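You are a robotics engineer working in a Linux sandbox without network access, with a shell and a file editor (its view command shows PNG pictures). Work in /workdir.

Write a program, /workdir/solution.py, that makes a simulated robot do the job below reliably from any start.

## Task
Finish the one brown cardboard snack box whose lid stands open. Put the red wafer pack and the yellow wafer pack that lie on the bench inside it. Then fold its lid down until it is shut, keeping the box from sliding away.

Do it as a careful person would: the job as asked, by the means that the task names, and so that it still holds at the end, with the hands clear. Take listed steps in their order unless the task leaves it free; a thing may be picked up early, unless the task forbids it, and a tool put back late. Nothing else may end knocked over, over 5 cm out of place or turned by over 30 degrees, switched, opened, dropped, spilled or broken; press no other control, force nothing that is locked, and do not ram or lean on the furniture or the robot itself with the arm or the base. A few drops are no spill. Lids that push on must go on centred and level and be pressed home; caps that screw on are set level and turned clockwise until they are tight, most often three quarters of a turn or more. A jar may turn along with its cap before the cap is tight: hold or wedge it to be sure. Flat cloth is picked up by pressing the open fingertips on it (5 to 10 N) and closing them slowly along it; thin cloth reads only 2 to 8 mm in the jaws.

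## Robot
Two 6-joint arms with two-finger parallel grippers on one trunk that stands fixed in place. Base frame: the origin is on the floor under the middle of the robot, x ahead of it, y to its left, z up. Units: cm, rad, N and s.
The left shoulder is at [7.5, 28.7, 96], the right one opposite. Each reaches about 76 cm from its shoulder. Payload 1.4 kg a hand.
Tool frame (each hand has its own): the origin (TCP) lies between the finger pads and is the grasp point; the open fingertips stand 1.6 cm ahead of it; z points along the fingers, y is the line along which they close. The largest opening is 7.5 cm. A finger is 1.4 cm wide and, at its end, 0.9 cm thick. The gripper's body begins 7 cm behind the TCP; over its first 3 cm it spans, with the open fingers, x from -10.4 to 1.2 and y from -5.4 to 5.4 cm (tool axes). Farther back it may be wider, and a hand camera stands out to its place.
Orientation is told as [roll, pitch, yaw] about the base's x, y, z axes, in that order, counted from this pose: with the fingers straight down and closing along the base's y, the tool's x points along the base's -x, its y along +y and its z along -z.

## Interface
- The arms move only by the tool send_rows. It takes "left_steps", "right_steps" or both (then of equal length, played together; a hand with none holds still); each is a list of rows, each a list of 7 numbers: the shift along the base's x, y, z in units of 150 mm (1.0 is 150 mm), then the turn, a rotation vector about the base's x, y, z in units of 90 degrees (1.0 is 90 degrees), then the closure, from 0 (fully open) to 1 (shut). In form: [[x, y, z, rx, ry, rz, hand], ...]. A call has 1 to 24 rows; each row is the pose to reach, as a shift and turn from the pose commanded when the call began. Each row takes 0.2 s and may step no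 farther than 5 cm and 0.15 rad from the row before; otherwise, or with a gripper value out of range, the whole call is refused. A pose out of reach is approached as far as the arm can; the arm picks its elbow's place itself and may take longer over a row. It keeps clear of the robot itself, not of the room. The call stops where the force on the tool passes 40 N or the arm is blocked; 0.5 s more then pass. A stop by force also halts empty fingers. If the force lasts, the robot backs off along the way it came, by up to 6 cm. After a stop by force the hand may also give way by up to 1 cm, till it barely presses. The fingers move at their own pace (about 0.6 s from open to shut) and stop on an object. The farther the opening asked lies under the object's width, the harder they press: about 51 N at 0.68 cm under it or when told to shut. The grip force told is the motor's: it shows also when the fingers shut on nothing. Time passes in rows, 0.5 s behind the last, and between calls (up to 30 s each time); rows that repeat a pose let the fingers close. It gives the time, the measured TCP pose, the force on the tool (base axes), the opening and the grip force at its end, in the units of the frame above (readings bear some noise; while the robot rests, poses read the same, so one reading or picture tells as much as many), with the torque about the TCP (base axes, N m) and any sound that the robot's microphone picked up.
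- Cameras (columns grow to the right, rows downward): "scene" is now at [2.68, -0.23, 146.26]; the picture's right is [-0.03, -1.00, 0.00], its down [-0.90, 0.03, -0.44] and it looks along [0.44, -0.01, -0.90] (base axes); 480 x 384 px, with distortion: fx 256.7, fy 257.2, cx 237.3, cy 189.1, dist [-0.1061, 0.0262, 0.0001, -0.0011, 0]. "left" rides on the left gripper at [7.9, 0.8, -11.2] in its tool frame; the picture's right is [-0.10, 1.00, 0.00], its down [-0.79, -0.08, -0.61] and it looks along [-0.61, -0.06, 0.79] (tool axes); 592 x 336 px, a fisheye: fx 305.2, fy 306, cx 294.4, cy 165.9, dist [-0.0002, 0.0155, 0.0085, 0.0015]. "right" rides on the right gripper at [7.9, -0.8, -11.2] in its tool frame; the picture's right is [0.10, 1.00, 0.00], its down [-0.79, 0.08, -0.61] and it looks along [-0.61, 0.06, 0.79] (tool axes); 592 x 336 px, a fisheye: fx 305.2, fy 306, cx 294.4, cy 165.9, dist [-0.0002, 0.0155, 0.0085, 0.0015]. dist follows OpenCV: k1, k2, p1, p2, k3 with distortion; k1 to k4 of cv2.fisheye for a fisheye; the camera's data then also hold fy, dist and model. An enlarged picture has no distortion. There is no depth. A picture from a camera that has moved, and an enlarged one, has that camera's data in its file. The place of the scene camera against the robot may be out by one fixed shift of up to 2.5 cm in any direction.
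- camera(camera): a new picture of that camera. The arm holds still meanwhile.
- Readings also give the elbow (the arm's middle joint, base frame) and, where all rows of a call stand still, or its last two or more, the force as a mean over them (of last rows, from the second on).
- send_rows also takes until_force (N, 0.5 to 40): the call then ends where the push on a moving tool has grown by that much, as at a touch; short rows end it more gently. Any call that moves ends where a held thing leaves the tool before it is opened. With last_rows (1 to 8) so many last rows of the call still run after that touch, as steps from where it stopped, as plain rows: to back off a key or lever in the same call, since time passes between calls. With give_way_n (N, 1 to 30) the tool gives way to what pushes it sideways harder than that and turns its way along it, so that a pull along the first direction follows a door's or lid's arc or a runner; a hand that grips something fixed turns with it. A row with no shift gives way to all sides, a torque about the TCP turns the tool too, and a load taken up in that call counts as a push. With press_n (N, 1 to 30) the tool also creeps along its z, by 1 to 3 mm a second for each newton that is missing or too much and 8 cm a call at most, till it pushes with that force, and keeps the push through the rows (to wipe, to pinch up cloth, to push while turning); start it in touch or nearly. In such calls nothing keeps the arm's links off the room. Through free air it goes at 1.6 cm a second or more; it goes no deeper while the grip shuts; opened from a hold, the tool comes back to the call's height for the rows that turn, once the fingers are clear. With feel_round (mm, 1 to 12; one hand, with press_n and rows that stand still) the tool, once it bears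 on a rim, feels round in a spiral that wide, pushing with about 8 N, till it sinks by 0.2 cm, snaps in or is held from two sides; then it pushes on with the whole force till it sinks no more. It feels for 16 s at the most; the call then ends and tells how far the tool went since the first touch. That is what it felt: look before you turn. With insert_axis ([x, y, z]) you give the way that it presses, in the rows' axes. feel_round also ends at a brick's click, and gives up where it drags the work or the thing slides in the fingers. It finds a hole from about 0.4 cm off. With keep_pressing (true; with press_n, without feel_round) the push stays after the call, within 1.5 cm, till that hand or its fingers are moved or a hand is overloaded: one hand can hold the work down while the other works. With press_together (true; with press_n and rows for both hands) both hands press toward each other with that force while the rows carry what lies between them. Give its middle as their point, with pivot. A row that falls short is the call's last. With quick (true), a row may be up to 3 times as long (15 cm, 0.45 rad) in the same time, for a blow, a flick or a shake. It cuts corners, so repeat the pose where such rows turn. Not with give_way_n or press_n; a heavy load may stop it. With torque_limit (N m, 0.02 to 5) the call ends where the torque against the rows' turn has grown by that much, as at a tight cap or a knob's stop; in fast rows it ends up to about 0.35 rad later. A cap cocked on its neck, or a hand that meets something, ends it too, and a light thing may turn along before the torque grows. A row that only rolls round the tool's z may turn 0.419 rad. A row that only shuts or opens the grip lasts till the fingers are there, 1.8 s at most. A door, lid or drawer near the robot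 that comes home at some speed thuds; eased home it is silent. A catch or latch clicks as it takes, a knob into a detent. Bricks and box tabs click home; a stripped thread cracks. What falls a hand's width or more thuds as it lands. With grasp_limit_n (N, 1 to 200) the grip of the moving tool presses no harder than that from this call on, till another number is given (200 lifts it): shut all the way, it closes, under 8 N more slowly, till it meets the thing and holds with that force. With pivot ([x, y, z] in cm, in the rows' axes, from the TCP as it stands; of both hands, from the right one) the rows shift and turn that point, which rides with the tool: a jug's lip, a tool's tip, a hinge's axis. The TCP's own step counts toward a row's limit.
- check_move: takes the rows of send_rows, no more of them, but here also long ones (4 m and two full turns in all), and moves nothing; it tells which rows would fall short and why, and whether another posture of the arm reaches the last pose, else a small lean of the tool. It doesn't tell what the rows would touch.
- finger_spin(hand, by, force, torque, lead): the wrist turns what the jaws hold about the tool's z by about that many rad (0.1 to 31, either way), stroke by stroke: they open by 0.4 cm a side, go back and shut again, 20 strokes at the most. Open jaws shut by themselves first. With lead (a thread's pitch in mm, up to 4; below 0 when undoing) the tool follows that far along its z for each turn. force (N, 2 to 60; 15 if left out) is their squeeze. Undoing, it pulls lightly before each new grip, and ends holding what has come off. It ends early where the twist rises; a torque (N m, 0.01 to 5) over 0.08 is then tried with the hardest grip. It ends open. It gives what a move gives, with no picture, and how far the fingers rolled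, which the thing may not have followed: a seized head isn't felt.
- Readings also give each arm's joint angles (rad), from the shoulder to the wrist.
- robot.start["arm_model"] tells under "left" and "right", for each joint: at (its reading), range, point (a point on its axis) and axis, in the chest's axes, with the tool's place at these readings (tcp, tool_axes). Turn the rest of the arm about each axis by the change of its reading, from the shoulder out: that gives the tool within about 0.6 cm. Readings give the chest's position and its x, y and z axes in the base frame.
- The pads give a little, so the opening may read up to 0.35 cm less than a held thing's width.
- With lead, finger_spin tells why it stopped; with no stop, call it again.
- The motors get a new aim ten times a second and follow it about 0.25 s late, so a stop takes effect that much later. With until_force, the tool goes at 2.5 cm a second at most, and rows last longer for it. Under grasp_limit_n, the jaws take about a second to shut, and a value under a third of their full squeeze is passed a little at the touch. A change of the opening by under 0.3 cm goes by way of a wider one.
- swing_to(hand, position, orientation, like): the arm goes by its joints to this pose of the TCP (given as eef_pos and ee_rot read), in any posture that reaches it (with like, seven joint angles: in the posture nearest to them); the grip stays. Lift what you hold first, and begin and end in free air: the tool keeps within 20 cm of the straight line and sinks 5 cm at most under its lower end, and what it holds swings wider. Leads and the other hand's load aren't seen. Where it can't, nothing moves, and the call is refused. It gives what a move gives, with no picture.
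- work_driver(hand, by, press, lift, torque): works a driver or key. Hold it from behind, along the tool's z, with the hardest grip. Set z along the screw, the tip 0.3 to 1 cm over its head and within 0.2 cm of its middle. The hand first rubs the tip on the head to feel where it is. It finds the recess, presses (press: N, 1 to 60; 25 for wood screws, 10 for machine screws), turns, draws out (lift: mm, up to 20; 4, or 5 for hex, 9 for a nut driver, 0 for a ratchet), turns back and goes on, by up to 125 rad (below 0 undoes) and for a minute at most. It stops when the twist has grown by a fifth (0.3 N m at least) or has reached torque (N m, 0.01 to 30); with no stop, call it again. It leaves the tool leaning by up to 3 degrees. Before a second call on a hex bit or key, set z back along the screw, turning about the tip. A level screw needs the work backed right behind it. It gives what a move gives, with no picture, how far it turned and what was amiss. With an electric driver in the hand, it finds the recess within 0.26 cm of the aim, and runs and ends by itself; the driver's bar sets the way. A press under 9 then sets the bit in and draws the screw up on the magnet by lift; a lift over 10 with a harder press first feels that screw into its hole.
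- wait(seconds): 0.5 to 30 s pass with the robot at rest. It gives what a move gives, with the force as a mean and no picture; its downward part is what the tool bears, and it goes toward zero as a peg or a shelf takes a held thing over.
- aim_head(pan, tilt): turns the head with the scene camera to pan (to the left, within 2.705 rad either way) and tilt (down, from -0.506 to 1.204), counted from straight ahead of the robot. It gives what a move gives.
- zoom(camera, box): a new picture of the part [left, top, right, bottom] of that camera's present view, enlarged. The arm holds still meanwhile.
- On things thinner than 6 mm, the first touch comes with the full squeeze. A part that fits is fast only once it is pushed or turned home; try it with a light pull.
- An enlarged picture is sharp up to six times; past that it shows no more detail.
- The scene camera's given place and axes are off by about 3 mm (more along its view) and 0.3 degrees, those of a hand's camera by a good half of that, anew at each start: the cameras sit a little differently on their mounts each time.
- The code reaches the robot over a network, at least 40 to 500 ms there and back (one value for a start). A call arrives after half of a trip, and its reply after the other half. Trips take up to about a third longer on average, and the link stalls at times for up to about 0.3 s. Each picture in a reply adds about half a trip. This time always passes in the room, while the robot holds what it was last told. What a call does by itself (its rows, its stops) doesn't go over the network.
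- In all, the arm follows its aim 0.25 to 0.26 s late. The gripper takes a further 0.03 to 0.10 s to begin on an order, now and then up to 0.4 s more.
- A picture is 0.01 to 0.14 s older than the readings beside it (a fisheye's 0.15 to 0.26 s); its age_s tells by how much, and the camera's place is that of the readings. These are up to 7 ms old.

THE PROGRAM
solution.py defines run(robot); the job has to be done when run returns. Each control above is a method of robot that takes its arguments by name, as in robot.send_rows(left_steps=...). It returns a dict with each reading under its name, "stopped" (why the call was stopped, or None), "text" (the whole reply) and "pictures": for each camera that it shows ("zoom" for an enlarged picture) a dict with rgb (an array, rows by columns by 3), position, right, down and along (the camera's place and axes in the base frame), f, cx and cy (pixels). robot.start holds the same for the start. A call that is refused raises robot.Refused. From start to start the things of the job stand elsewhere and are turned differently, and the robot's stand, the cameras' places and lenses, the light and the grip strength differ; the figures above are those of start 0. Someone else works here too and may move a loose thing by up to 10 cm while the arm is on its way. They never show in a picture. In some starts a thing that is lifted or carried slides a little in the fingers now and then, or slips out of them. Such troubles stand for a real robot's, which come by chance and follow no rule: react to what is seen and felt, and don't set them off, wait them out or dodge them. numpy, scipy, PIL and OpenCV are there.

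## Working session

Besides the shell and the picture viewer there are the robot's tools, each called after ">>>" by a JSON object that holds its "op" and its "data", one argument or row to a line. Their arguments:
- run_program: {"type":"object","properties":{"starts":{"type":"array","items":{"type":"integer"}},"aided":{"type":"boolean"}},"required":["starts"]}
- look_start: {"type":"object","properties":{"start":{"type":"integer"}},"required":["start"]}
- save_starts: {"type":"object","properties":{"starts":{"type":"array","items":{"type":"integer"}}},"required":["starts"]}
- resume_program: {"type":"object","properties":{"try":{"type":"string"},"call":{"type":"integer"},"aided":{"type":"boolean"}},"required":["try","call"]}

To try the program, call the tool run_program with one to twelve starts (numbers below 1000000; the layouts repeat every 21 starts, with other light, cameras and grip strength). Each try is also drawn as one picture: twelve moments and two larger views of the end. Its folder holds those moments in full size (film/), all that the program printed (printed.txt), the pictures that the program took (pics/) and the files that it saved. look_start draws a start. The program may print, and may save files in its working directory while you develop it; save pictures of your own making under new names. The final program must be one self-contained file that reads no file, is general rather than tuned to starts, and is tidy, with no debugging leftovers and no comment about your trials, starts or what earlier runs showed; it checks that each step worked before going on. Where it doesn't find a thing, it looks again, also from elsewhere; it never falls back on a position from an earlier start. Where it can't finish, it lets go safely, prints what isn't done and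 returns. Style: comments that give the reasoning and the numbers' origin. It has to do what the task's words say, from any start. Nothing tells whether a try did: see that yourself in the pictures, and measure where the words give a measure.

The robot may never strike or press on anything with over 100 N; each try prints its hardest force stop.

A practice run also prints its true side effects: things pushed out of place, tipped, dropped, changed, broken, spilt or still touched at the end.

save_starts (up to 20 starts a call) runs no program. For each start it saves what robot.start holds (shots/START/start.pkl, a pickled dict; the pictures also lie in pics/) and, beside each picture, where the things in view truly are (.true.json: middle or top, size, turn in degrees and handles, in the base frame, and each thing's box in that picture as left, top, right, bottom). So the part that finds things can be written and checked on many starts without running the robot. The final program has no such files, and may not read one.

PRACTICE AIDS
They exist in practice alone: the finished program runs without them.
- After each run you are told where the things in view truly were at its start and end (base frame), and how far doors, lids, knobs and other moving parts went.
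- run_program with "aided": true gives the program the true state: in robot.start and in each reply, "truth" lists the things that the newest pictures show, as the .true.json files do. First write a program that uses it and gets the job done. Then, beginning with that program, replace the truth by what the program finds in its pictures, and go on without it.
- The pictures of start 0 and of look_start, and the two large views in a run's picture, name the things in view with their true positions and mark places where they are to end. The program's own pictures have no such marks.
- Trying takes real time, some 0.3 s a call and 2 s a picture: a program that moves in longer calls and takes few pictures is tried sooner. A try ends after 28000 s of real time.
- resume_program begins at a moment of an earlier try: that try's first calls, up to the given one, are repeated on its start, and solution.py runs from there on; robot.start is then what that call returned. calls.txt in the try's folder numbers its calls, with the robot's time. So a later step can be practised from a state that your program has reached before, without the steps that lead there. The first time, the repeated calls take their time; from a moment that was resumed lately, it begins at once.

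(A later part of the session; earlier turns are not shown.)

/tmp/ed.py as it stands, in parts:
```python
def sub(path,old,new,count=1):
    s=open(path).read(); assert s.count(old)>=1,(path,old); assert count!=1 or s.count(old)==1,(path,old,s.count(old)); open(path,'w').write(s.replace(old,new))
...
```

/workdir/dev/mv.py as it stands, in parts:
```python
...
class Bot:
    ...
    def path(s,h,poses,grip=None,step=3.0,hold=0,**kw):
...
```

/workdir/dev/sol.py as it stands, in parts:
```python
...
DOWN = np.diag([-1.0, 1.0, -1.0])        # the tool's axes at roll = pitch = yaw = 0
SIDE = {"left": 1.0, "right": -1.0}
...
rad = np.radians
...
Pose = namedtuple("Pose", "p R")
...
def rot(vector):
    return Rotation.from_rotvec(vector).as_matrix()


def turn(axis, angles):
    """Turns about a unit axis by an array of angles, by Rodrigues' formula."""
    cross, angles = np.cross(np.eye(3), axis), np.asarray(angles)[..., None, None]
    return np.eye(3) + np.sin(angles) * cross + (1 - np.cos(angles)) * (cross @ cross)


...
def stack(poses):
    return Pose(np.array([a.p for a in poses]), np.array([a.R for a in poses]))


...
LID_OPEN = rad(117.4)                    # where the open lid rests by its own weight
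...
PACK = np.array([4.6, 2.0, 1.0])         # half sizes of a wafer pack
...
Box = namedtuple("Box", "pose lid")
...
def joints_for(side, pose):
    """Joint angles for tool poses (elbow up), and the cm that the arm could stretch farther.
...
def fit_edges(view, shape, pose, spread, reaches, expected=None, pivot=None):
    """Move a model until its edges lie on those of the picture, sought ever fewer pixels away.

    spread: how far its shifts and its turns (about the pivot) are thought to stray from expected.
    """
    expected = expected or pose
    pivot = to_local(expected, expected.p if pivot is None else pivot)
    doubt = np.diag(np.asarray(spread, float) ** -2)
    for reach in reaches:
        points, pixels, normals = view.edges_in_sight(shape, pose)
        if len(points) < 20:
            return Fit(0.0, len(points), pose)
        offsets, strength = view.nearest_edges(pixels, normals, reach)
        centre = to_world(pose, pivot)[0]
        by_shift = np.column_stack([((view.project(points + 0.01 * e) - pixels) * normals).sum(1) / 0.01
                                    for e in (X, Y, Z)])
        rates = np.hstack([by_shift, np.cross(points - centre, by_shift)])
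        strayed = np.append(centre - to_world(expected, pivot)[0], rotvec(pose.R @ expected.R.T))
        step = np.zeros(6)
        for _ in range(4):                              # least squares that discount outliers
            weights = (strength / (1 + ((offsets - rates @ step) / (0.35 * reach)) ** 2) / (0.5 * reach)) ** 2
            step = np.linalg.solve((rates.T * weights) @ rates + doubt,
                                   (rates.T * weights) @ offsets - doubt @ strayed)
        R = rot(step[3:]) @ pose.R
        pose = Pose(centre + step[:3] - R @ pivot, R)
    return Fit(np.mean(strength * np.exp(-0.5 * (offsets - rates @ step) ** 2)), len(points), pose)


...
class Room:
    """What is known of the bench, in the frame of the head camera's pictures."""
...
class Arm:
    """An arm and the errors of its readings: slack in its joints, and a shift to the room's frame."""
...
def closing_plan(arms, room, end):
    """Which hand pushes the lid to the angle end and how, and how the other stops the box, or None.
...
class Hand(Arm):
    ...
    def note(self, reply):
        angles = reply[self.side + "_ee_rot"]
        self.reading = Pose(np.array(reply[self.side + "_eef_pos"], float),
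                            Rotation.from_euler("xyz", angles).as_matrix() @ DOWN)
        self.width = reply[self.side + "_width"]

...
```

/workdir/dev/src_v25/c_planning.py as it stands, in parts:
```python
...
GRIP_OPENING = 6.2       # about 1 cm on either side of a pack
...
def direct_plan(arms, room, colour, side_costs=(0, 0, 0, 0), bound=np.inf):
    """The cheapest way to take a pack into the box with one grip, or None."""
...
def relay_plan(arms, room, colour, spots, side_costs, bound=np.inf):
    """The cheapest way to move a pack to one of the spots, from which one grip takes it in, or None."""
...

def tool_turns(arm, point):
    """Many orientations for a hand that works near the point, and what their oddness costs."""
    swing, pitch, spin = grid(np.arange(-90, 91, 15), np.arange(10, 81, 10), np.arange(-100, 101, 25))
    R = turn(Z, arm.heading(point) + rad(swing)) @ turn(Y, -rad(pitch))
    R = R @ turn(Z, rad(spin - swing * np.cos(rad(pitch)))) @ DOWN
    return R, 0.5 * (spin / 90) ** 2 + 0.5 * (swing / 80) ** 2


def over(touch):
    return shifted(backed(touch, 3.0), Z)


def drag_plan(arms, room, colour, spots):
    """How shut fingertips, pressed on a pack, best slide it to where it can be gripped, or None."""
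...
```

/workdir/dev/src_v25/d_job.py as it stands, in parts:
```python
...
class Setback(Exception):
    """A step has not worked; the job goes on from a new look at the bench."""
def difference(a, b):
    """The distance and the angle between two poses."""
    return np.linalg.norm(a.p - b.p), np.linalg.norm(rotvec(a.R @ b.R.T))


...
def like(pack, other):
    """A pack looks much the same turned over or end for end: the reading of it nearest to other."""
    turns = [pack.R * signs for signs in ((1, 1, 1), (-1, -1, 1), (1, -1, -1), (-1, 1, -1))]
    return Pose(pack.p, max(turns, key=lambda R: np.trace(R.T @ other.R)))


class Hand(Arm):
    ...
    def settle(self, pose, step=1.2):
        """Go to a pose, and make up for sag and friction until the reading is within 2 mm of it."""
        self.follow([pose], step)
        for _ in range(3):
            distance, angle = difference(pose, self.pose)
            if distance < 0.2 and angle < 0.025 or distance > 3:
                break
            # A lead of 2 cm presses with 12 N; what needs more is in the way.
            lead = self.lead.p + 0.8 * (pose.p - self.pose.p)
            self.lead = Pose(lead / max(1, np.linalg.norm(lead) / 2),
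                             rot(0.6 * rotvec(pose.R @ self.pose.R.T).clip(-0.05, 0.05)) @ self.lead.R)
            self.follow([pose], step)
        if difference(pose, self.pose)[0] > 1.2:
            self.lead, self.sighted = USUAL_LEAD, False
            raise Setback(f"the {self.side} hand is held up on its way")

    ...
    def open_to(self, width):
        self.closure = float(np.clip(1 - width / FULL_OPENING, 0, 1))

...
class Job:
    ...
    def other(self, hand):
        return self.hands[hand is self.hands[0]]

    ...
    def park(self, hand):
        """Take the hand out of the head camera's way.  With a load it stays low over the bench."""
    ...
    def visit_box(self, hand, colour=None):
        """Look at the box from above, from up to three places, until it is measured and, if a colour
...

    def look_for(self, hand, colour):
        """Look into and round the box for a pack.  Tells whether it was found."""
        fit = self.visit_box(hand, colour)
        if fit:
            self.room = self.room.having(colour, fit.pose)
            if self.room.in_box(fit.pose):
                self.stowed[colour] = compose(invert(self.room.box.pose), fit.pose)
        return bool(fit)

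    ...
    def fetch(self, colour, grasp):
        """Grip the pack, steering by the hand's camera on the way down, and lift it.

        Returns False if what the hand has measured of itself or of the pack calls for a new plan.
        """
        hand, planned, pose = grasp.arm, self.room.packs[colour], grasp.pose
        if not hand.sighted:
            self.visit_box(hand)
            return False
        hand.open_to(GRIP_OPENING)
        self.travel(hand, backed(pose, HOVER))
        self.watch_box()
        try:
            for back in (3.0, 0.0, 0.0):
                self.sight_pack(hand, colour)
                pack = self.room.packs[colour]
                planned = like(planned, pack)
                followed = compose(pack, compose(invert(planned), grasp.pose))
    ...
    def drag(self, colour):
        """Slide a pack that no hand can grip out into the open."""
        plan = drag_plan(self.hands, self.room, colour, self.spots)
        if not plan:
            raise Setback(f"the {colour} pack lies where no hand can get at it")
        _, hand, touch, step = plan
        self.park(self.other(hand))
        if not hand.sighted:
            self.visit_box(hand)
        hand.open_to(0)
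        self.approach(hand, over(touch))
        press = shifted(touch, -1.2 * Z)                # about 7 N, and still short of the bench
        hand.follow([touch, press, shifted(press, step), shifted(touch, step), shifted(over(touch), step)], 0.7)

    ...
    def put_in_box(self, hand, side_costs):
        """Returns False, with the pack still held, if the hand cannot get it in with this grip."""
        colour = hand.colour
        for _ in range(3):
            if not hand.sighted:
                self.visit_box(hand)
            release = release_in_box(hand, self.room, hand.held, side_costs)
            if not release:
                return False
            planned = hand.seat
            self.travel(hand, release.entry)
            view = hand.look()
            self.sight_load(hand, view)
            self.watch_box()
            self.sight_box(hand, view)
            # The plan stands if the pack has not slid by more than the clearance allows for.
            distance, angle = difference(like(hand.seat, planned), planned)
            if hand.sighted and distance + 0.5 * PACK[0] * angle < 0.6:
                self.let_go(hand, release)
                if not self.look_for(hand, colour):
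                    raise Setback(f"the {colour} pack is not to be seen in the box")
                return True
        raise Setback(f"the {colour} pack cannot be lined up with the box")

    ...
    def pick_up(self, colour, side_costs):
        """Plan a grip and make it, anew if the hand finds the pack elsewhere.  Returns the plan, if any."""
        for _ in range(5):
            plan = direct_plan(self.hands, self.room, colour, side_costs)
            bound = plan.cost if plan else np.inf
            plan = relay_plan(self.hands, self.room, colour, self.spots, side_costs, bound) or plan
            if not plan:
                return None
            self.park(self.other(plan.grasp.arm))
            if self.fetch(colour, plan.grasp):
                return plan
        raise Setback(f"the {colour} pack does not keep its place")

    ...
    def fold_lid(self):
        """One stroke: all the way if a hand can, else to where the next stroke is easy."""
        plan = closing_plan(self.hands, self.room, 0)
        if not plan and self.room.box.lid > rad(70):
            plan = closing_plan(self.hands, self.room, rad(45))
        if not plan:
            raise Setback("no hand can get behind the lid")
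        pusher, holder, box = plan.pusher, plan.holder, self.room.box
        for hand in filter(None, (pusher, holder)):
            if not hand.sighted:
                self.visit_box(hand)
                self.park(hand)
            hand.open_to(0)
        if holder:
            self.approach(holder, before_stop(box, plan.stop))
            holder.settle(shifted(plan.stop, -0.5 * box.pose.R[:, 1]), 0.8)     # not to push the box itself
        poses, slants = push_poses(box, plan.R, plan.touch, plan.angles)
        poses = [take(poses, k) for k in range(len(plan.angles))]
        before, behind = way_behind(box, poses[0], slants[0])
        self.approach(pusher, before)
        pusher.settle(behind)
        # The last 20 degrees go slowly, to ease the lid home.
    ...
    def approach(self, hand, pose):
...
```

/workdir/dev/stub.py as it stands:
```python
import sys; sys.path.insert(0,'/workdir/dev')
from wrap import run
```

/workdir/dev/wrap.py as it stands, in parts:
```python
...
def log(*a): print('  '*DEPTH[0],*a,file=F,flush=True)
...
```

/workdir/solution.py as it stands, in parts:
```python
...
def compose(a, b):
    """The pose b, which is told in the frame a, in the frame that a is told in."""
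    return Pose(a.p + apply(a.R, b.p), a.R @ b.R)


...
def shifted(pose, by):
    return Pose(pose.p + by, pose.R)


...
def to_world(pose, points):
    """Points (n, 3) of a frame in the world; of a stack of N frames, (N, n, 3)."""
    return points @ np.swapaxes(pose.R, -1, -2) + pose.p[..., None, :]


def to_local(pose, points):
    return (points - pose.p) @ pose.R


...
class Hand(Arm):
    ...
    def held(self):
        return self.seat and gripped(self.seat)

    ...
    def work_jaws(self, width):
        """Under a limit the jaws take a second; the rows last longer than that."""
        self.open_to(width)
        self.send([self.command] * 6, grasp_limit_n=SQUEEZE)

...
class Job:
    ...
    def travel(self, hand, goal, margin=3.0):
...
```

```bash
cd /workdir; python3 - <<'E'
import re,glob,numpy as np
E=[]
for f in sorted(glob.glob('runs/018_*/log.txt')+glob.glob('runs/019_*/log.txt')+glob.glob('runs/02[34]_*/log.txt')):
    if '019_start21' in f or '019_start25' in f or '019_start23' in f: continue
    for l in open(f):
        m=re.search(r'- settle (\w+) P\(\[([^\]]*)\].*err \[([^\]]*)\] ([\d.]+) lead \[([^\]]*)\]',l)
        if m:
            e=np.array(m[3].split(),float); E.append((round(float(np.linalg.norm(e)),2),m[3],float(m[4]),f[5:16],m[2],m[5]))
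n=np.array([e[0] for e in E]); print(len(n),np.percentile(n,[50,75,90,95,99,100]))
for e in sorted(E,reverse=True)[:10]: print(e)
E
cat > dev/t20.py <<'E'
"""joint-space lag: commanded minus read, against the direction of the last motion"""
import re,glob,pickle,numpy as np,sys
sys.path.insert(0,'/workdir/dev')
from sol import *
np.set_printoptions(precision=3,suppress=True,linewidth=200)
rows=[]
for d in sorted(glob.glob('/workdir/runs/024_*')):
    s=d.split('start')[1]
    try: st=pickle.load(open(f'/workdir/shots/{s}/start.pkl','rb'))
    except Exception: continue
    cmd={k:Pose(np.array(st[k+'_eef_pos']),Rotation.from_euler('xyz',st[k+'_ee_rot']).as_matrix()@DOWN) for k in SIDE}
    last={k:None for k in SIDE}; R=[]
    for l in open(d+'/moves.txt'):
        side=l.split()[1]; a=[np.array(x.replace(',',' ').split(),float) for x in re.findall(r'\[([-\d., e]+)\]',l)]
        r=a[0]; c=cmd[side]=Pose(cmd[side].p+15*r[:3],rot(r[3:6]*np.pi/2)@cmd[side].R)
        qc=joints_for(side,c)[0]; q=a[3]
        if last[side] is not None: R.append((side=='left',*(qc-q),*(q-last[side]),q[2]))
        last[side]=q
    R=np.array(R)
    for sd in (0,1):
        A=R[R[:,0]==sd]
        print(s,sd,len(A),'up',[round(float(np.median(A[A[:,7+j]>0.02,1+j])),3) for j in range(6)],'down',[round(float(np.median(A[A[:,7+j]<-0.02,1+j])),3) for j in range(6)])
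E
python3 dev/t20.py
```

```text
331 [0.15  0.18  0.25  0.3   0.618 0.85 ]
(0.85, '-0.24 -0.01 -0.82', 0.7, '024_start32', '61.6 14.5 87.3', '-0.11 -0.13 -0.47')
(0.78, '-0.33 -0.1  -0.7 ', 0.5, '024_start38', '59.5 27.7 76.2', '-0.26 -0.2  -0.52')
(0.72, '-0.7   0.13 -0.1 ', 2.5, '018_start18', ' 56.4 -28.5  74.2', ' 0.88 -1.4  -1.12')
(0.63, '0.01 0.01 0.63', 0.6, '024_start39', '57.9 11.2 84.7', ' 0.36 -0.04  1.  ')
(0.59, ' 0.34 -0.44 -0.2 ', 1.3, '018_start18', ' 56.  -28.6  74.6', ' 1.   -1.08 -0.26')
(0.57, ' 0.12 -0.11  0.55', 0.1, '024_start35', '62.4 15.5 74.2', '-0.25 -0.29 -0.15')
(0.48, '-0.07 -0.08 -0.47', 0.2, '024_start39', '57.9 11.2 76.5', ' 0.07  0.01 -0.04')
(0.46, '-0.23  0.08 -0.39', 0.4, '023_start23', '55.3 13.6 77.1', '-0.41 -0.14 -0.83')
(0.45, ' 0.08 -0.03  0.44', 0.6, '018_start18', '69.2 19.  86.7', ' 0.02 -0.33 -0.08')
(0.43, '-0.11 -0.13 -0.39', 0.6, '024_start39', '50.9  9.5 75.2', ' 0.05 -0.15 -0.18')
32 0 29 up [0.002, 0.016, 0.017, -0.005, -0.009, 0.012] down [-0.008, -0.011, -0.012, -0.028, -0.036, -0.007]
32 1 38 up [0.001, 0.019, -0.009, 0.026, 0.003, 0.012] down [0.002, -0.006, -0.026, 0.016, 0.012, 0.008]
33 0 36 up [0.004, 0.024, -0.014, 0.036, 0.009, 0.003] down [0.001, -0.003, -0.021, 0.015, 0.007, -0.003]
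33 1 30 up [0.007, 0.022, -0.003, 0.01, 0.005, 0.016] down [0.001, -0.006, -0.024, 0.005, 0.003, 0.013]
34 0 41 up [0.005, 0.031, -0.05, 0.025, -0.004, -0.022] down [0.009, 0.02, -0.041, 0.028, -0.011, 0.001]
34 1 29 up [0.006, 0.013, -0.003, 0.02, 0.024, 0.014] down [0.014, 0.004, -0.036, -0.017, 0.001, -0.001]
35 0 31 up [-0.003, 0.007, -0.017, 0.017, -0.021, 0.005] down [-0.014, 0.006, -0.026, 0.022, -0.035, -0.013]
35 1 43 up [0.005, 0.021, 0.0, -0.014, 0.004, -0.009] down [0.003, -0.025, -0.009, 0.014, 0.012, -0.027]
36 0 35 up [-0.004, 0.016, 0.018, -0.015, -0.008, 0.016] down [-0.013, -0.013, 0.004, -0.038, -0.029, -0.007]
36 1 29 up [-0.004, 0.013, 0.011, 0.0, -0.011, -0.002] down [-0.007, -0.008, -0.008, -0.024, -0.023, -0.014]
37 0 35 up [-0.004, 0.033, -0.032, 0.019, 0.009, 0.001] down [-0.004, 0.01, -0.045, 0.016, -0.011, 0.004]
37 1 34 up [-0.0, 0.009, 0.007, 0.008, 0.009, 0.007] down [-0.005, -0.025, -0.001, -0.022, -0.003, -0.008]
38 0 21 up [0.001, 0.012, -0.003, 0.018, -0.01, 0.002] down [-0.005, -0.01, -0.016, -0.001, -0.015, -0.007]
38 1 53 up [0.007, 0.016, 0.028, -0.028, 0.018, 0.034] down [0.003, -0.017, 0.015, -0.056, 0.003, 0.019]
39 0 59 up [0.003, -0.0, -0.004, -0.021, 0.012, -0.009] down [-0.0, -0.026, 0.019, -0.022, 0.022, -0.017]
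39 1 38 up [0.001, 0.015, -0.018, -0.009, 0.013, 0.011] down [-0.0, -0.014, -0.001, 0.005, -0.002, -0.011]
```

```bash
cd /workdir; python3 - <<'E'
import json,glob,numpy as np
for s in range(21):
    T=json.load(open(f'/workdir/shots/{s}/pics/000_scene.true.json'))
    T=T if isinstance(T,list) else T.get('things',T)
    o=''
    for t in T:
        if t['name']=='snack box' and 'top' in t: b=t['top']; o=f"box {t['top'][:2]} {t['yaw']:6.0f} "+o
        if t['name']=='wafer pack': o+=f" pack {t['centre'][:2]} {t['yaw']:5.0f}"
    print(s,o)
E
cat dev/tp.py dev/t8.py dev/t9.py
```

```text
0 box [47.5, -5.5]    147  pack [56.5, -34.4]    17 pack [45.5, 26.8]  -109
1 box [56.4, 6.5]   -168  pack [48.3, -8.0]    55 pack [57.7, 20.9]   -57
2 box [43.9, -7.9]   -118  pack [43.5, -27.8]   -46 pack [56.1, 13.7]   107
3 box [58.1, -3.6]     -1  pack [62.7, -29.8]    32 pack [49.5, 17.0]   -93
4 box [50.9, -7.0]   -111  pack [50.0, -22.2]  -156 pack [61.0, 8.4]    50
5 box [50.0, 3.8]   -156  pack [64.3, -27.4]    76 pack [65.4, 20.1]   165
6 box [53.1, -7.1]     27  pack [57.5, -30.7]   -26 pack [59.5, 21.7]   -66
7 box [43.3, -7.7]   -171  pack [48.5, -31.5]   -21 pack [48.1, 18.1]   -19
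8 box [51.1, -1.1]    -15  pack [57.4, -29.8]    57 pack [52.1, 26.2]   -69
9 box [61.3, 7.6]   -143  pack [67.2, -39.1]   -50 pack [63.9, 25.6]    61
10 box [55.5, 7.6]    158  pack [54.6, -7.5]    22 pack [63.7, 28.1]    -3
11 box [59.9, 0.6]     -8  pack [43.3, -15.9]   -61 pack [45.7, 15.7]   140
12 box [64.0, -1.4]   -175  pack [54.8, -40.3]   143 pack [48.1, 22.9]  -126
13 box [52.0, -6.1]   -123  pack [55.6, -33.8]   -44 pack [41.0, 27.4]   107
14 box [52.6, -0.6]    -64  pack [45.8, -20.4]   129 pack [62.4, 16.0]    84
15 box [47.3, 2.7]    -99  pack [57.9, -11.3]    61 pack [61.9, 29.1]   124
16 box [50.8, 3.8]      8  pack [52.2, -27.9]   -56 pack [66.0, 11.7]   141
17 box [61.3, 9.7]   -180  pack [56.9, -3.1]    -5 pack [60.4, 24.4]   109
18 box [58.6, 9.3]    -90  pack [56.1, -26.9]    86 pack [51.8, 26.1]    91
19 box [52.2, -6.6]   -118  pack [66.8, -23.6]   170 pack [62.4, 22.6]   157
20 box [51.1, -8.4]   -128  pack [42.6, -33.8]  -125 pack [60.4, 15.5]  -165
from sol import *
import json,time,sys
np.set_printoptions(precision=1,suppress=True,linewidth=200)
def layout(s):
    th=json.load(open(f'../shots/{s}/pics/000_scene.true.json'))['things']
    b=[t for t in th if t['name']=='snack box' and 'top' in t][0]
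    ps=sorted([t for t in th if t['name']=='wafer pack'],key=lambda t:t['centre'][1])
    box=Box(Pose(np.array(b['top'])-[0,0,.1],turn(Z,rad(b['yaw']))),LID_OPEN)
    return Room(box,{c:Pose(np.array(t['centre']),turn(Z,rad(t['yaw']))) for c,t in zip(('red','yellow'),ps)})
def describe(room,colour,plan,sc=(0,0,0,0)):
    if plan is None: return 'None',None
    held=gripped(seat_after(plan.grasp.pose,room.packs[colour]))
    rel=release_in_box(plan.grasp.arm,room.without(colour),held,sc)
    P=compose(rel.pose,held.pose); g=lying(room.packs[colour]).pose.R.T@plan.grasp.pose.R
    x,y,yaw=rel.landing
    land=compose(room.box.pose,Pose(np.array([x,y,1.1]),turn(Z,yaw)))
    return f"{plan.grasp.arm.side[0]} c{plan.cost:.1f} rel{rel.cost:.1f} p{np.degrees(np.arcsin(abs(g[0,2]))):.0f} r{np.degrees(np.arcsin(abs(g[2,1]))):.0f} land({x},{y},{np.degrees(yaw):.0f}) drop{P.p[2]-72.1:.1f} tilt{np.degrees(np.arcsin(np.abs(P.R[2,:2])))}",land
if __name__=='__main__':
  arms=[Arm('left'),Arm('right')]
  for s in (map(int,sys.argv[1:]) if sys.argv[1:] else range(21)):
    room=layout(s); t=time.time()
    sc=costs_of_sides(arms,room,'red'); p=direct_plan(arms,room,'red',sc); d,land=describe(room,'red',p,sc); t1=time.time()-t
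    d2=''
    if land is not None:
        r2=room.having('red',land); d2=describe(r2,'yellow',direct_plan(arms,r2,'yellow'))[0]
    print(s,d,'|',d2,f'{t1:.1f} {time.time()-t:.1f}',flush=True)
from sol import *
import multiprocessing as mp,sys
arms=[Arm('left'),Arm('right')]
def f(a):
    x,y,yaw=a; o=''
    for lid in (119,105,92):
        room=Room(Box(Pose(np.array([x,y,71.]),turn(Z,rad(yaw))),rad(lid)),{})
        ang=np.linspace(rad(lid),rad(45),7); c=[w[0] for arm in arms for w in pushes(arm,room,ang)]
        o+=f'{min(c):4.1f} ' if c else '  -  '
    return o
if __name__=='__main__':
  with mp.Pool(2) as p:
    for y in (0,9):
      for x in (55,58,61,64):
        print(x,y,' | '.join(p.map(f,[(x,y,yaw) for yaw in (-30,-50,-70,-90,-110,-130)])),flush=True)
from sol import *
import sys
np.set_printoptions(precision=2,suppress=True,linewidth=200)
for x,y,lid in ((58,9,119),(61,0,119),(64,0,119),(64,9,119)):
  room=Room(Box(Pose(np.array([x,y,71.]),turn(Z,rad(-90))),rad(lid)),{}); arm=Arm('left'); angles=np.array([room.box.lid])
  turns,odd=tool_turns(arm,room.box.pose.p); L=compose(room.box.pose,lid_frame(angles))
  for touch in [(0,9.4),(-4.7,9.2),(-4.7,7),(-5.3,5.5),(-5.3,4)]:
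    first=Pose(to_world(L,np.array([[touch[0],-touch[1],1.5]]))[0,0]-apply(turns,TIP),turns); res=[]
    for k in np.flatnonzero(arm.reach(first)>0):
        P,sl=push_poses(room.box,turns[k],touch,angles); c,r=arm.balls(P)
        res.append((np.degrees(sl[0]),arm.reach(P)[0],(np.minimum(room.distance(c[0]),c[0,:,2]-71)-r).min(),k))
    res=np.array(res); ok=res[(res[:,1]>1.5)&(res[:,2]>0.3)]
    b=ok[ok[:,0].argmin()] if len(ok) else None
    print(x,y,touch,len(res),len(ok),b,None if b is None else (turns[int(b[3])][:,2],turns[int(b[3])][:,0]))
```

```bash
cd /workdir/dev; export OMP_NUM_THREADS=1 OPENBLAS_NUM_THREADS=1; cat > t21.py <<'E'
from sol import *
import multiprocessing as mp,sys,time
arms=[Arm('left'),Arm('right')]
def f(a):
    x,y,yaw=a
    room=Room(Box(Pose(np.array([x,y,71.]),turn(Z,rad(yaw))),LID_OPEN),{})
    p=closing_plan(arms,room,0); tag=' '
    if not p: p=closing_plan(arms,room,rad(45)); tag='2'
    return f'{p.cost:4.1f}{tag}{"h" if p.holder else "-"}' if p else '  --  '
if __name__=='__main__':
  yaws=list(range(-180,180,20))
  print('     ',' '.join(f'{y:6d}' for y in yaws))
  with mp.Pool(2) as p:
    for y in (0,9):
      for x in (43,56,59,62,65):
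        print(f'{x:2d} {y:2d}',' '.join(p.map(f,[(x,y,yaw) for yaw in yaws])),flush=True)
E
timeout 570 python3 t21.py
```

```text
        -180   -160   -140   -120   -100    -80    -60    -40    -20      0     20     40     60     80    100    120    140    160
43  0  1.0 h  0.9 h  1.1 h  1.4 h  2.1 h  2.1 h  1.4 h  1.1 h  0.9 h  1.0 h  1.0 h  1.3 h  1.8 h  3.6 h  3.6 h  1.8 h  1.3 h  1.0 h
56  0  1.1 h  1.0 h  1.8 h  2.5 h  3.8 h  3.8 h  2.5 h  1.8 h  1.0 h  1.1 h  1.1 h  1.7 h  4.8 h 25.6 - 25.6 -  4.8 h  1.7 h  1.1 h
59  0  1.1 h  1.1 h  2.0 h  2.8 h  4.7 h  4.7 h  2.8 h  2.0 h  1.1 h  1.1 h  1.1 h  3.2 h  7.5 h 25.6 - 25.6 -  7.5 h  3.2 h  1.1 h
62  0  1.3 h  1.2 h  2.3 h  3.3 h  5.2 h  5.2 h  3.3 h  2.3 h  1.2 h  1.3 h  1.9 h  3.6 h 25.7 - 25.7 - 25.7 - 25.7 -  3.6 h  1.9 h
65  0  1.4 h  1.5 h  2.5 h  3.6 h  8.3 h  8.3 h  3.6 h  2.5 h  1.5 h  1.4 h  2.4 h  5.3 h 25.7 - 25.8 - 25.8 - 25.7 -  5.3 h  2.4 h
43  9  1.1 h  0.9 h  1.1 h  1.4 h  2.4 h  2.0 h  1.4 h  1.2 h  1.1 h  0.9 h  1.2 h  1.2 h  2.1 h  4.9 h  3.5 h  1.8 h  1.5 h  1.2 h
```

```bash
cd /workdir/dev; export OMP_NUM_THREADS=1 OPENBLAS_NUM_THREADS=1; sed -e 's/yaws=list(range(-180,180,20))/yaws=[-110,-100,-95,-90,-85,-80,-70,-60]/; s/for x in (43,56,59,62,65)/for x in (60,62,64,66)/' t21.py > t22.py; timeout 570 python3 t22.py
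```

```text
        -110   -100    -95    -90    -85    -80    -70    -60
60  0  3.4 h  4.8 h  5.0 h  6.2 h  5.0 h  4.8 h  3.4 h  3.0 h
62  0  4.0 h  5.2 h  6.3 h  7.8 h  6.3 h  5.2 h  4.0 h  3.3 h
64  0  4.4 h  7.4 h   --     --     --    7.4 h  4.4 h  3.6 h
66  0  6.1 h  8.6 h   --     --     --    8.6 h  6.1 h  3.9 h
60  9  3.8 h  5.7 h  7.0 h  6.8 h  5.3 h  4.7 h  3.7 h  3.0 h
62  9  5.0 h  6.8 h  8.6 h  9.1 h  6.9 h  6.0 h  4.1 h  3.3 h
64  9  5.3 h  8.2 h   --   10.1 h  7.9 h  6.2 h  4.4 h  3.6 h
66  9  7.5 h   --     --     --    9.7 h  7.9 h  5.0 h  3.9 h
```

```bash
cd /workdir/dev; cat ed.py; python3 - <<'E'
from ed import *
sub(J,'''    def look_for(self, hand, colour):''','''    def planned(self, make, hands_of):
        """Make a plan.  The errors of a hand's readings shift its reach by centimetres, so a hand that
        the plan needs, or that may yet make one possible, first measures them and the plan is made anew."""
        while True:
            plan = make()
            hand = next((h for h in self.hands if not h.sighted and (not plan or h in hands_of(plan))), None)
            if not hand:
                return plan
            self.park(self.other(hand))
            self.visit_box(hand)

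    def look_for(self, hand, colour):''')
sub(J,'''        Returns False if what the hand has measured of itself or of the pack calls for a new plan.
        """
        hand, planned, pose = grasp.arm, self.room.packs[colour], grasp.pose
        if not hand.sighted:
            self.visit_box(hand)
            return False
        hand.open_to(GRIP_OPENING)''','''        Returns False if the pack lies so differently that it needs a new plan.
        """
        hand, planned, pose = grasp.arm, self.room.packs[colour], grasp.pose
        self.park(self.other(hand))
        hand.open_to(GRIP_OPENING)''')
sub(J,'''        plan = drag_plan(self.hands, self.room, colour, self.spots)
''','''        plan = self.planned(lambda: drag_plan(self.hands, self.room, colour, self.spots), lambda plan: [plan.arm])
''')
sub(J,'''        if not hand.sighted:
            self.visit_box(hand)
        hand.open_to(0)
        self.approach(hand, over(touch))''','''        hand.open_to(0)
        self.approach(hand, over(touch))''')
sub(J,'''            # The plan stands if the pack has not slid by more than the clearance allows for.
            distance, angle = difference(like(hand.seat, planned), planned)
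            if hand.sighted and distance + 0.5 * PACK[0] * angle < 0.6:''','''            # The plan stands if it is still in reach and the pack has slid less than the clearance allows.
            distance, angle = difference(like(hand.seat, planned), planned)
            reach = hand.reach(stack([release.entry, release.pose])).min()
            if hand.sighted and reach > 0.4 and distance + 0.5 * PACK[0] * angle < 0.6:''')
sub(J,'''        for _ in range(3):
            if not hand.sighted:
                self.visit_box(hand)
            release''','''        for _ in range(4):
            if not hand.sighted:
                self.visit_box(hand)
            release''')
sub(J,'''        for _ in range(5):
            plan = direct_plan(self.hands, self.room, colour, side_costs)
            bound = plan.cost if plan else np.inf
            plan = relay_plan(self.hands, self.room, colour, self.spots, side_costs, bound) or plan
            if not plan:
                return None
            self.park(self.other(plan.grasp.arm))
            if self.fetch(colour, plan.grasp):
                return plan
''','''        for _ in range(4):
            plan = self.planned(lambda: grip_plan(self.hands, self.room, colour, self.spots, side_costs),
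                                lambda plan: [plan.grasp.arm])
            if not plan or self.fetch(colour, plan.grasp):
                return plan
''')
sub(J,'''        plan = closing_plan(self.hands, self.room, 0)
        if not plan and self.room.box.lid > rad(70):
            plan = closing_plan(self.hands, self.room, rad(45))
        if not plan:
            raise Setback("no hand can get behind the lid")
        pusher, holder, box = plan.pusher, plan.holder, self.room.box
        for hand in filter(None, (pusher, holder)):
            if not hand.sighted:
                self.visit_box(hand)
                self.park(hand)
            hand.open_to(0)
''','''        plan = self.planned(lambda: stroke_plan(self.hands, self.room), lambda plan: [plan.pusher, plan.holder])
        if not plan:
            raise Setback("no hand can get behind the lid")
        pusher, holder, box = plan.pusher, plan.holder, self.room.box
        for hand in self.hands:
            self.park(hand)
            hand.open_to(0)
''')
sub(J,'''        """One stroke: all the way if a hand can, else to where the next stroke is easy."""
''','''        """One stroke of one hand from behind the lid, while the other stops the box from sliding."""
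''')
sub(P,'''def tool_turns(arm, point):''','''def grip_plan(arms, room, colour, spots, side_costs):
    plan = direct_plan(arms, room, colour, side_costs)
    return relay_plan(arms, room, colour, spots, side_costs, plan.cost if plan else np.inf) or plan


def tool_turns(arm, point):''')
open(P,'a').write('''

def stroke_plan(arms, room):
    """All the way if a hand can, else to 45 degrees, from where a second stroke is easy."""
    plan = closing_plan(arms, room, 0)
    return plan if plan or room.box.lid < rad(70) else closing_plan(arms, room, rad(45))
''')
E
bash build.sh; python3 -c "import sol"; tail -12 ../src/c_planning.py; head -3 ../src/d_job.py
```

```text
def sub(path,old,new,count=1):
    s=open(path).read(); assert s.count(old)>=1,(path,old); assert count!=1 or s.count(old)==1,(path,old,s.count(old)); open(path,'w').write(s.replace(old,new))
def between(path,a,b,new):
    s=open(path).read(); i=s.index(a); j=s.index(b,i+1) if b else len(s); open(path,'w').write(s[:i]+new+s[j:])
G='/workdir/src/a_geometry.py'; P='/workdir/src/c_planning.py'; J='/workdir/src/d_job.py'; V='/workdir/src/b_vision.py'
                    if leave > 0:
                        left = np.degrees(angles[leave] - end)
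                        options.append(Closing(cost + more + left / 30 + short_of(50, left) / 4,
                                               pusher, R, touch, angles, holder, stop, leave))
            best = min(options + ([best] if best else []), key=lambda option: option.cost)
    return best


def stroke_plan(arms, room):
    """All the way if a hand can, else to 45 degrees, from where a second stroke is easy."""
    plan = closing_plan(arms, room, 0)
    return plan if plan or room.box.lid < rad(70) else closing_plan(arms, room, rad(45))


# ------------------------------------------------------------------------------- the hands
```

```bash
cd /workdir/dev; cat >> wrap.py <<'E'
# --- scripted mishaps for testing the recovery: scenarios.json is a list, of which each try takes the first
import json,os
def scenario():
    p='/workdir/dev/scenarios.json'
    L=json.load(open(p)) if os.path.exists(p) else []
    if not L: return None
    json.dump(L[1:],open(p,'w')); return L[0]
_run=run
def run(robot):
    sc=scenario()
    if sc and 'drop' in sc:
        _lg=Job.let_go; n=[0]
        def lg(j,h,rel):
            n[0]+=1
            if n[0]!=sc.get('nth',1): return _lg(j,h,rel)
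            log('SCENARIO',sc)
            at=compose(rel.entry,h.held.pose).p; box=j.room.box.pose
            want=to_world(box,np.array([*sc['drop'],0.]))[0]; step=(want-at)*[1,1,0]+sc.get('up',0)*Z
            j.travel(h,shifted(rel.entry,step)); log('drop at',to_local(box,compose(h.pose,h.held.pose).p),'length along',box.R.T@compose(h.pose,h.held.pose).R[:,0])
            h.work_jaws(7.5); h.colour=h.seat=None
            raise Setback('test drop')
        Job.let_go=lg
    if sc and 'relay' in sc:
        _gp=sol.grip_plan; n=[0]
        def gp(arms,room,colour,spots,side_costs):
            if n[0] or colour!=sc['relay']: return _gp(arms,room,colour,spots,side_costs)
            return sol.relay_plan(arms,room,colour,spots,side_costs) or _gp(arms,room,colour,spots,side_costs)
        sol.grip_plan=gp; _pb2=Job.put_on_bench
        def pb(j,h,spot): n[0]=1; return _pb2(j,h,spot)
        Job.put_on_bench=pb
    _run(robot)
E
echo '[{"drop":[6.0,0]},{"drop":[0,-5.3]},{"drop":[-4.0,-1],"nth":2},{"drop":[0,-9]},{"drop":[-9.5,1]},{"relay":"red"}]' > scenarios.json; cp stub.py ../solution.py
```

```text
(no output)
```

>>> {"op": "run_program", "data": {
  "starts": [42,45,48,50,56,53],
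  "aided": true
}}

```text
start 42: the program ran to its end; ended at 448 s after 153 calls; force stops 0; side effects: wafer was dropped, not set down; picture: runs/026_start42/film.png
truly, at the start (base frame, cm): wafer pack middle [56.5, -34.4, 72.0], turned 17.0 degrees; snack box top [47.5, -5.5, 71.1], turned 147.0 degrees; wafer pack middle [45.5, 26.8, 72.0], turned -109.0 degrees; lid middle [42.9, -12.5, 83.8], turned to 117.4 degrees (shut 0.0, open 115.0); snack box middle [47.5, -5.5, 74.2], turned 147.0 degrees
truly, at the end (base frame, cm): wafer pack middle [45.9, -4.3, 72.1], turned 19.0 degrees; snack box top [48.2, -5.2, 71.1], turned 146.0 degrees; wafer pack middle [51.7, -2.4, 74.8], turned 146.0 degrees; lid middle [48.8, -4.3, 77.1], turned to 1.3 degrees (shut 0.0, open 115.0)
truly, parts that move: lid turns from 0 (shut) to 115 (open) degrees: 117.4 at the start, 0.6 to 122.2 on the way, 1.3 at the end; left front corner flap tab turns from 0 (shut) to 60 (open) degrees: -0 at the start, -0 to -0 on the way, -0 at the end; right front corner flap turns from 0 (shut) to 90 (open) degrees: 0 at the start, 0 to 0 on the way, 0 at the end; front wall turns from 0 (shut) to 90 (open) degrees: 0 at the start, 0 to 0 on the way, 0 at the end; left front corner flap turns from 0 (shut) to 90 (open) degrees: 3.6 at the start, 3.6 to 3.6 on the way, 3.6 at the end; right side wall turns from 0 (shut) to 90 (open) degrees: 0 at the start, 0 to 0 on the way, 0 at the end; left side wall turns from 0 (shut) to 90 (open) degrees: 2.5 at the start, 2.2 to 2.5 on the way, 2.2 at the end; right front corner flap tab turns from 0 (shut) to 60 (open) degrees: 0.1 at the start, 0.1 to 0.1 on the way, 0.1 at the end
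Looking again: the right arm was stopped (stopped in row 22 (right hand): the held thing left the tool; the commanded pose is now the measured one).
Looking again: test drop.
Both packs are in the box and its lid is shut.

start 45: the program ran to its end; ended at 372 s after 144 calls; force stops 0; side effects: none; picture: runs/026_start45/film.png
truly, at the start (base frame, cm): wafer pack middle [62.7, -29.8, 72.0], turned 32.0 degrees; snack box top [58.1, -3.6, 71.1], turned -1.0 degrees; wafer pack middle [49.5, 17.0, 72.0], turned -93.0 degrees; lid middle [58.3, 4.8, 83.8], turned to 117.4 degrees (shut 0.0, open 115.0); snack box middle [58.1, -3.6, 74.2], turned -1.0 degrees
truly, at the end (base frame, cm): wafer pack middle [57.4, -0.7, 72.1], turned 1.0 degrees; wafer pack middle [58.8, -5.7, 72.1], turned 0.0 degrees; lid middle [58.2, -4.7, 77.0], turned to 0.8 degrees (shut 0.0, open 115.0)
truly, parts that move: lid turns from 0 (shut) to 115 (open) degrees: 117.4 at the start, -0 to 119.5 on the way, 0.8 at the end; left front corner flap turns from 0 (shut) to 90 (open) degrees: 3.6 at the start, 3.6 to 3.6 on the way, 3.6 at the end; left front corner flap tab turns from 0 (shut) to 60 (open) degrees: -0 at the start, -0 to -0 on the way, -0 at the end; left front corner flap turns from 0 (shut) to 90 (open) degrees: 3.6 at the start, 3.6 to 3.6 on the way, 3.6 at the end; left front corner flap turns from 0 (shut) to 90 (open) degrees: 1.1 at the start, 1.1 to 1.1 on the way, 1.1 at the end; front wall turns from 0 (shut) to 90 (open) degrees: 0 at the start, 0 to 0 on the way, 0 at the end; right front corner flap turns from 0 (shut) to 90 (open) degrees: 0 at the start, 0 to 0 on the way, 0 at the end; right side wall turns from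 0 (shut) to 90 (open) degrees: 0 at the start, 0 to 0 on the way, 0 at the end
Both packs are in the box and its lid is shut.

start 48: the program ran to its end; ended at 290 s after 120 calls; force stops 0; side effects: none; picture: runs/026_start48/film.png
truly, at the start (base frame, cm): wafer pack middle [57.5, -30.7, 72.0], turned -26.0 degrees; snack box top [53.1, -7.1, 71.1], turned 27.0 degrees; wafer pack middle [59.5, 21.7, 72.0], turned -66.0 degrees; lid middle [49.3, 0.4, 83.8], turned to 117.4 degrees (shut 0.0, open 115.0); snack box middle [53.1, -7.1, 74.2], turned 27.0 degrees
truly, at the end (base frame, cm): wafer pack middle [55.9, -5.7, 72.1], turned 119.0 degrees; wafer pack middle [52.5, -10.1, 73.3], turned 29.0 degrees; lid middle [53.7, -8.2, 77.0], turned to 0.8 degrees (shut 0.0, open 115.0)
truly, parts that move: lid turns from 0 (shut) to 115 (open) degrees: 117.4 at the start, -0 to 118.3 on the way, 0.8 at the end; left front corner flap turns from 0 (shut) to 90 (open) degrees: 3.6 at the start, 3.6 to 178.2 on the way, 3.6 at the end; front wall turns from 0 (shut) to 90 (open) degrees: 0 at the start, 0 to 0 on the way, 0 at the end; right front corner flap turns from 0 (shut) to 90 (open) degrees: 0 at the start, 0 to 0 on the way, 0 at the end; left side wall turns from 0 (shut) to 90 (open) degrees: 2.5 at the start, 2.2 to 2.5 on the way, 2.5 at the end; left front corner flap turns from 0 (shut) to 90 (open) degrees: 3.6 at the start, 3.6 to 3.6 on the way, 3.6 at the end; left front corner flap turns from 0 (shut) to 90 (open) degrees: 1.1 at the start, 1.1 to 1.1 on the way, 1.1 at the end; front wall turns from 0 (shut) to 90 (open) degrees: 0 at the start, 0 to 0 on the way, 0 at the end
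Looking again: test drop.
Both packs are in the box and its lid is shut.

start 50: the program ran to its end; ended at 379 s after 140 calls; force stops 0; side effects: none; picture: runs/026_start50/film.png
truly, at the start (base frame, cm): wafer pack middle [57.4, -29.8, 72.0], turned 57.0 degrees; snack box top [51.1, -1.1, 71.1], turned -15.0 degrees; wafer pack middle [52.1, 26.2, 72.0], turned -69.0 degrees; lid middle [53.3, 7.0, 83.8], turned to 117.4 degrees (shut 0.0, open 115.0); snack box middle [51.1, -1.1, 74.2], turned -15.0 degrees
truly, at the end (base frame, cm): wafer pack middle [52.9, -1.8, 72.1], turned 74.0 degrees; snack box top [51.1, -1.0, 71.1], turned -16.0 degrees; wafer pack middle [48.9, -1.2, 73.5], turned -16.0 degrees; lid middle [50.8, -2.1, 77.0], turned to 0.8 degrees (shut 0.0, open 115.0)
truly, parts that move: lid turns from 0 (shut) to 115 (open) degrees: 117.4 at the start, -0 to 118.8 on the way, 0.8 at the end; left front corner flap turns from 0 (shut) to 90 (open) degrees: 3.6 at the start, 3.6 to 3.6 on the way, 3.6 at the end; left front corner flap turns from 0 (shut) to 90 (open) degrees: 1.1 at the start, 1.1 to 1.1 on the way, 1.1 at the end; left front corner flap tab turns from 0 (shut) to 60 (open) degrees: -0 at the start, -0 to -0 on the way, -0 at the end; right front corner flap turns from 0 (shut) to 90 (open) degrees: 0 at the start, 0 to 0 on the way, 0 at the end; front wall turns from 0 (shut) to 90 (open) degrees: 0 at the start, 0 to 0 on the way, 0 at the end; front wall turns from 0 (shut) to 90 (open) degrees: 0 at the start, 0 to 0 on the way, 0 at the end; right side wall turns from 0 (shut) to 90 (open) degrees: 0 at the start, 0 to 0 on the way, 0 at the end
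Looking again: test drop.
Both packs are in the box and its lid is shut.

start 56: the program ran to its end; ended at 335 s after 196 calls; force stops 0; side effects: none; picture: runs/026_start56/film.png
truly, at the start (base frame, cm): wafer pack middle [45.8, -20.4, 72.0], turned 129.0 degrees; snack box top [52.6, -0.6, 71.1], turned -64.0 degrees; wafer pack middle [62.4, 16.0, 72.0], turned 84.0 degrees; lid middle [60.1, 3.1, 83.8], turned to 117.4 degrees (shut 0.0, open 115.0); snack box middle [52.6, -0.6, 74.2], turned -64.0 degrees
truly, at the end (base frame, cm): wafer pack middle [48.7, 8.7, 72.0], turned -136.0 degrees; snack box top [56.3, 0.5, 71.1], turned -50.0 degrees; wafer pack middle [62.4, 16.0, 72.0], turned 84.0 degrees; lid middle [63.2, 6.2, 83.6], turned to 122.2 degrees (shut 0.0, open 115.0)
truly, parts that move: lid turns from 0 (shut) to 115 (open) degrees: 117.4 at the start, 117.4 to 122.2 on the way, 122.2 at the end; left front corner flap turns from 0 (shut) to 90 (open) degrees: 3.6 at the start, 3.6 to 3.6 on the way, 3.6 at the end; left front corner flap tab turns from 0 (shut) to 60 (open) degrees: -0 at the start, -0 to -0 on the way, -0 at the end; left front corner flap turns from 0 (shut) to 90 (open) degrees: 3.6 at the start, 3.6 to 3.6 on the way, 3.6 at the end; left front corner flap turns from 0 (shut) to 90 (open) degrees: 1.1 at the start, 1.1 to 1.1 on the way, 1.1 at the end; left side wall front tab turns from 0 (shut) to 60 (open) degrees: -0 at the start, -0 to -0 on the way, -0 at the end; front wall turns from 0 (shut) to 90 (open) degrees: 0 at the start, 0 to 0 on the way, 0 at the end; front wall turns from 0 (shut) to 90 (open) degrees: 0 at the start, 0 to 0 on the way, 0 at the end
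Looking again: test drop.
Looking again: the box is not where it was.
Looking again: the box cannot be found.
Looking again: the box cannot be found.
Looking again: the box cannot be found.
Looking again: the box cannot be found.
Looking again: the box cannot be found.
Looking again: the box cannot be found.
Looking again: the box cannot be found.
Looking again: the box cannot be found.
Looking again: the box cannot be found.
Not done: the red pack is not in the box; the yellow pack is not in the box; the lid is not shut.

start 53: the program ran to its end; ended at 516 s after 193 calls; force stops 0; side effects: none; picture: runs/026_start53/film.png
truly, at the start (base frame, cm): wafer pack middle [43.3, -15.9, 72.0], turned -61.0 degrees; snack box top [59.9, 0.6, 71.1], turned -8.0 degrees; wafer pack middle [45.7, 15.7, 72.0], turned 140.0 degrees; lid middle [61.1, 8.9, 83.8], turned to 117.4 degrees (shut 0.0, open 115.0); snack box middle [59.9, 0.6, 74.2], turned -8.0 degrees
truly, at the end (base frame, cm): wafer pack middle [62.5, -0.5, 72.1], turned 81.0 degrees; snack box top [59.6, 0.4, 71.1], turned -8.0 degrees; wafer pack middle [56.2, 0.0, 72.1], turned -98.0 degrees; lid middle [59.5, -0.7, 77.0], turned to 0.8 degrees (shut 0.0, open 115.0)
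truly, parts that move: lid turns from 0 (shut) to 115 (open) degrees: 117.4 at the start, -0 to 119.6 on the way, 0.8 at the end; left front corner flap turns from 0 (shut) to 90 (open) degrees: 3.6 at the start, 3.6 to 3.6 on the way, 3.6 at the end; left front corner flap turns from 0 (shut) to 90 (open) degrees: 1.1 at the start, 1.1 to 1.1 on the way, 1.1 at the end; left side wall turns from 0 (shut) to 90 (open) degrees: 2.2 at the start, 2.2 to 2.2 on the way, 2.2 at the end; front wall turns from 0 (shut) to 90 (open) degrees: 0 at the start, 0 to 0 on the way, 0 at the end; left front corner flap turns from 0 (shut) to 90 (open) degrees: 178.2 at the start, 178.2 to 178.2 on the way, 178.2 at the end; left side wall turns from 0 (shut) to 90 (open) degrees: 2.5 at the start, 2.5 to 2.5 on the way, 2.5 at the end; left back corner flap turns from 0 (shut) to 90 (open) degrees: 0.1 at the start, 0.1 to 0.1 on the way, 0.1 at the end
Looking again: test drop.
Both packs are in the box and its lid is shut.
```

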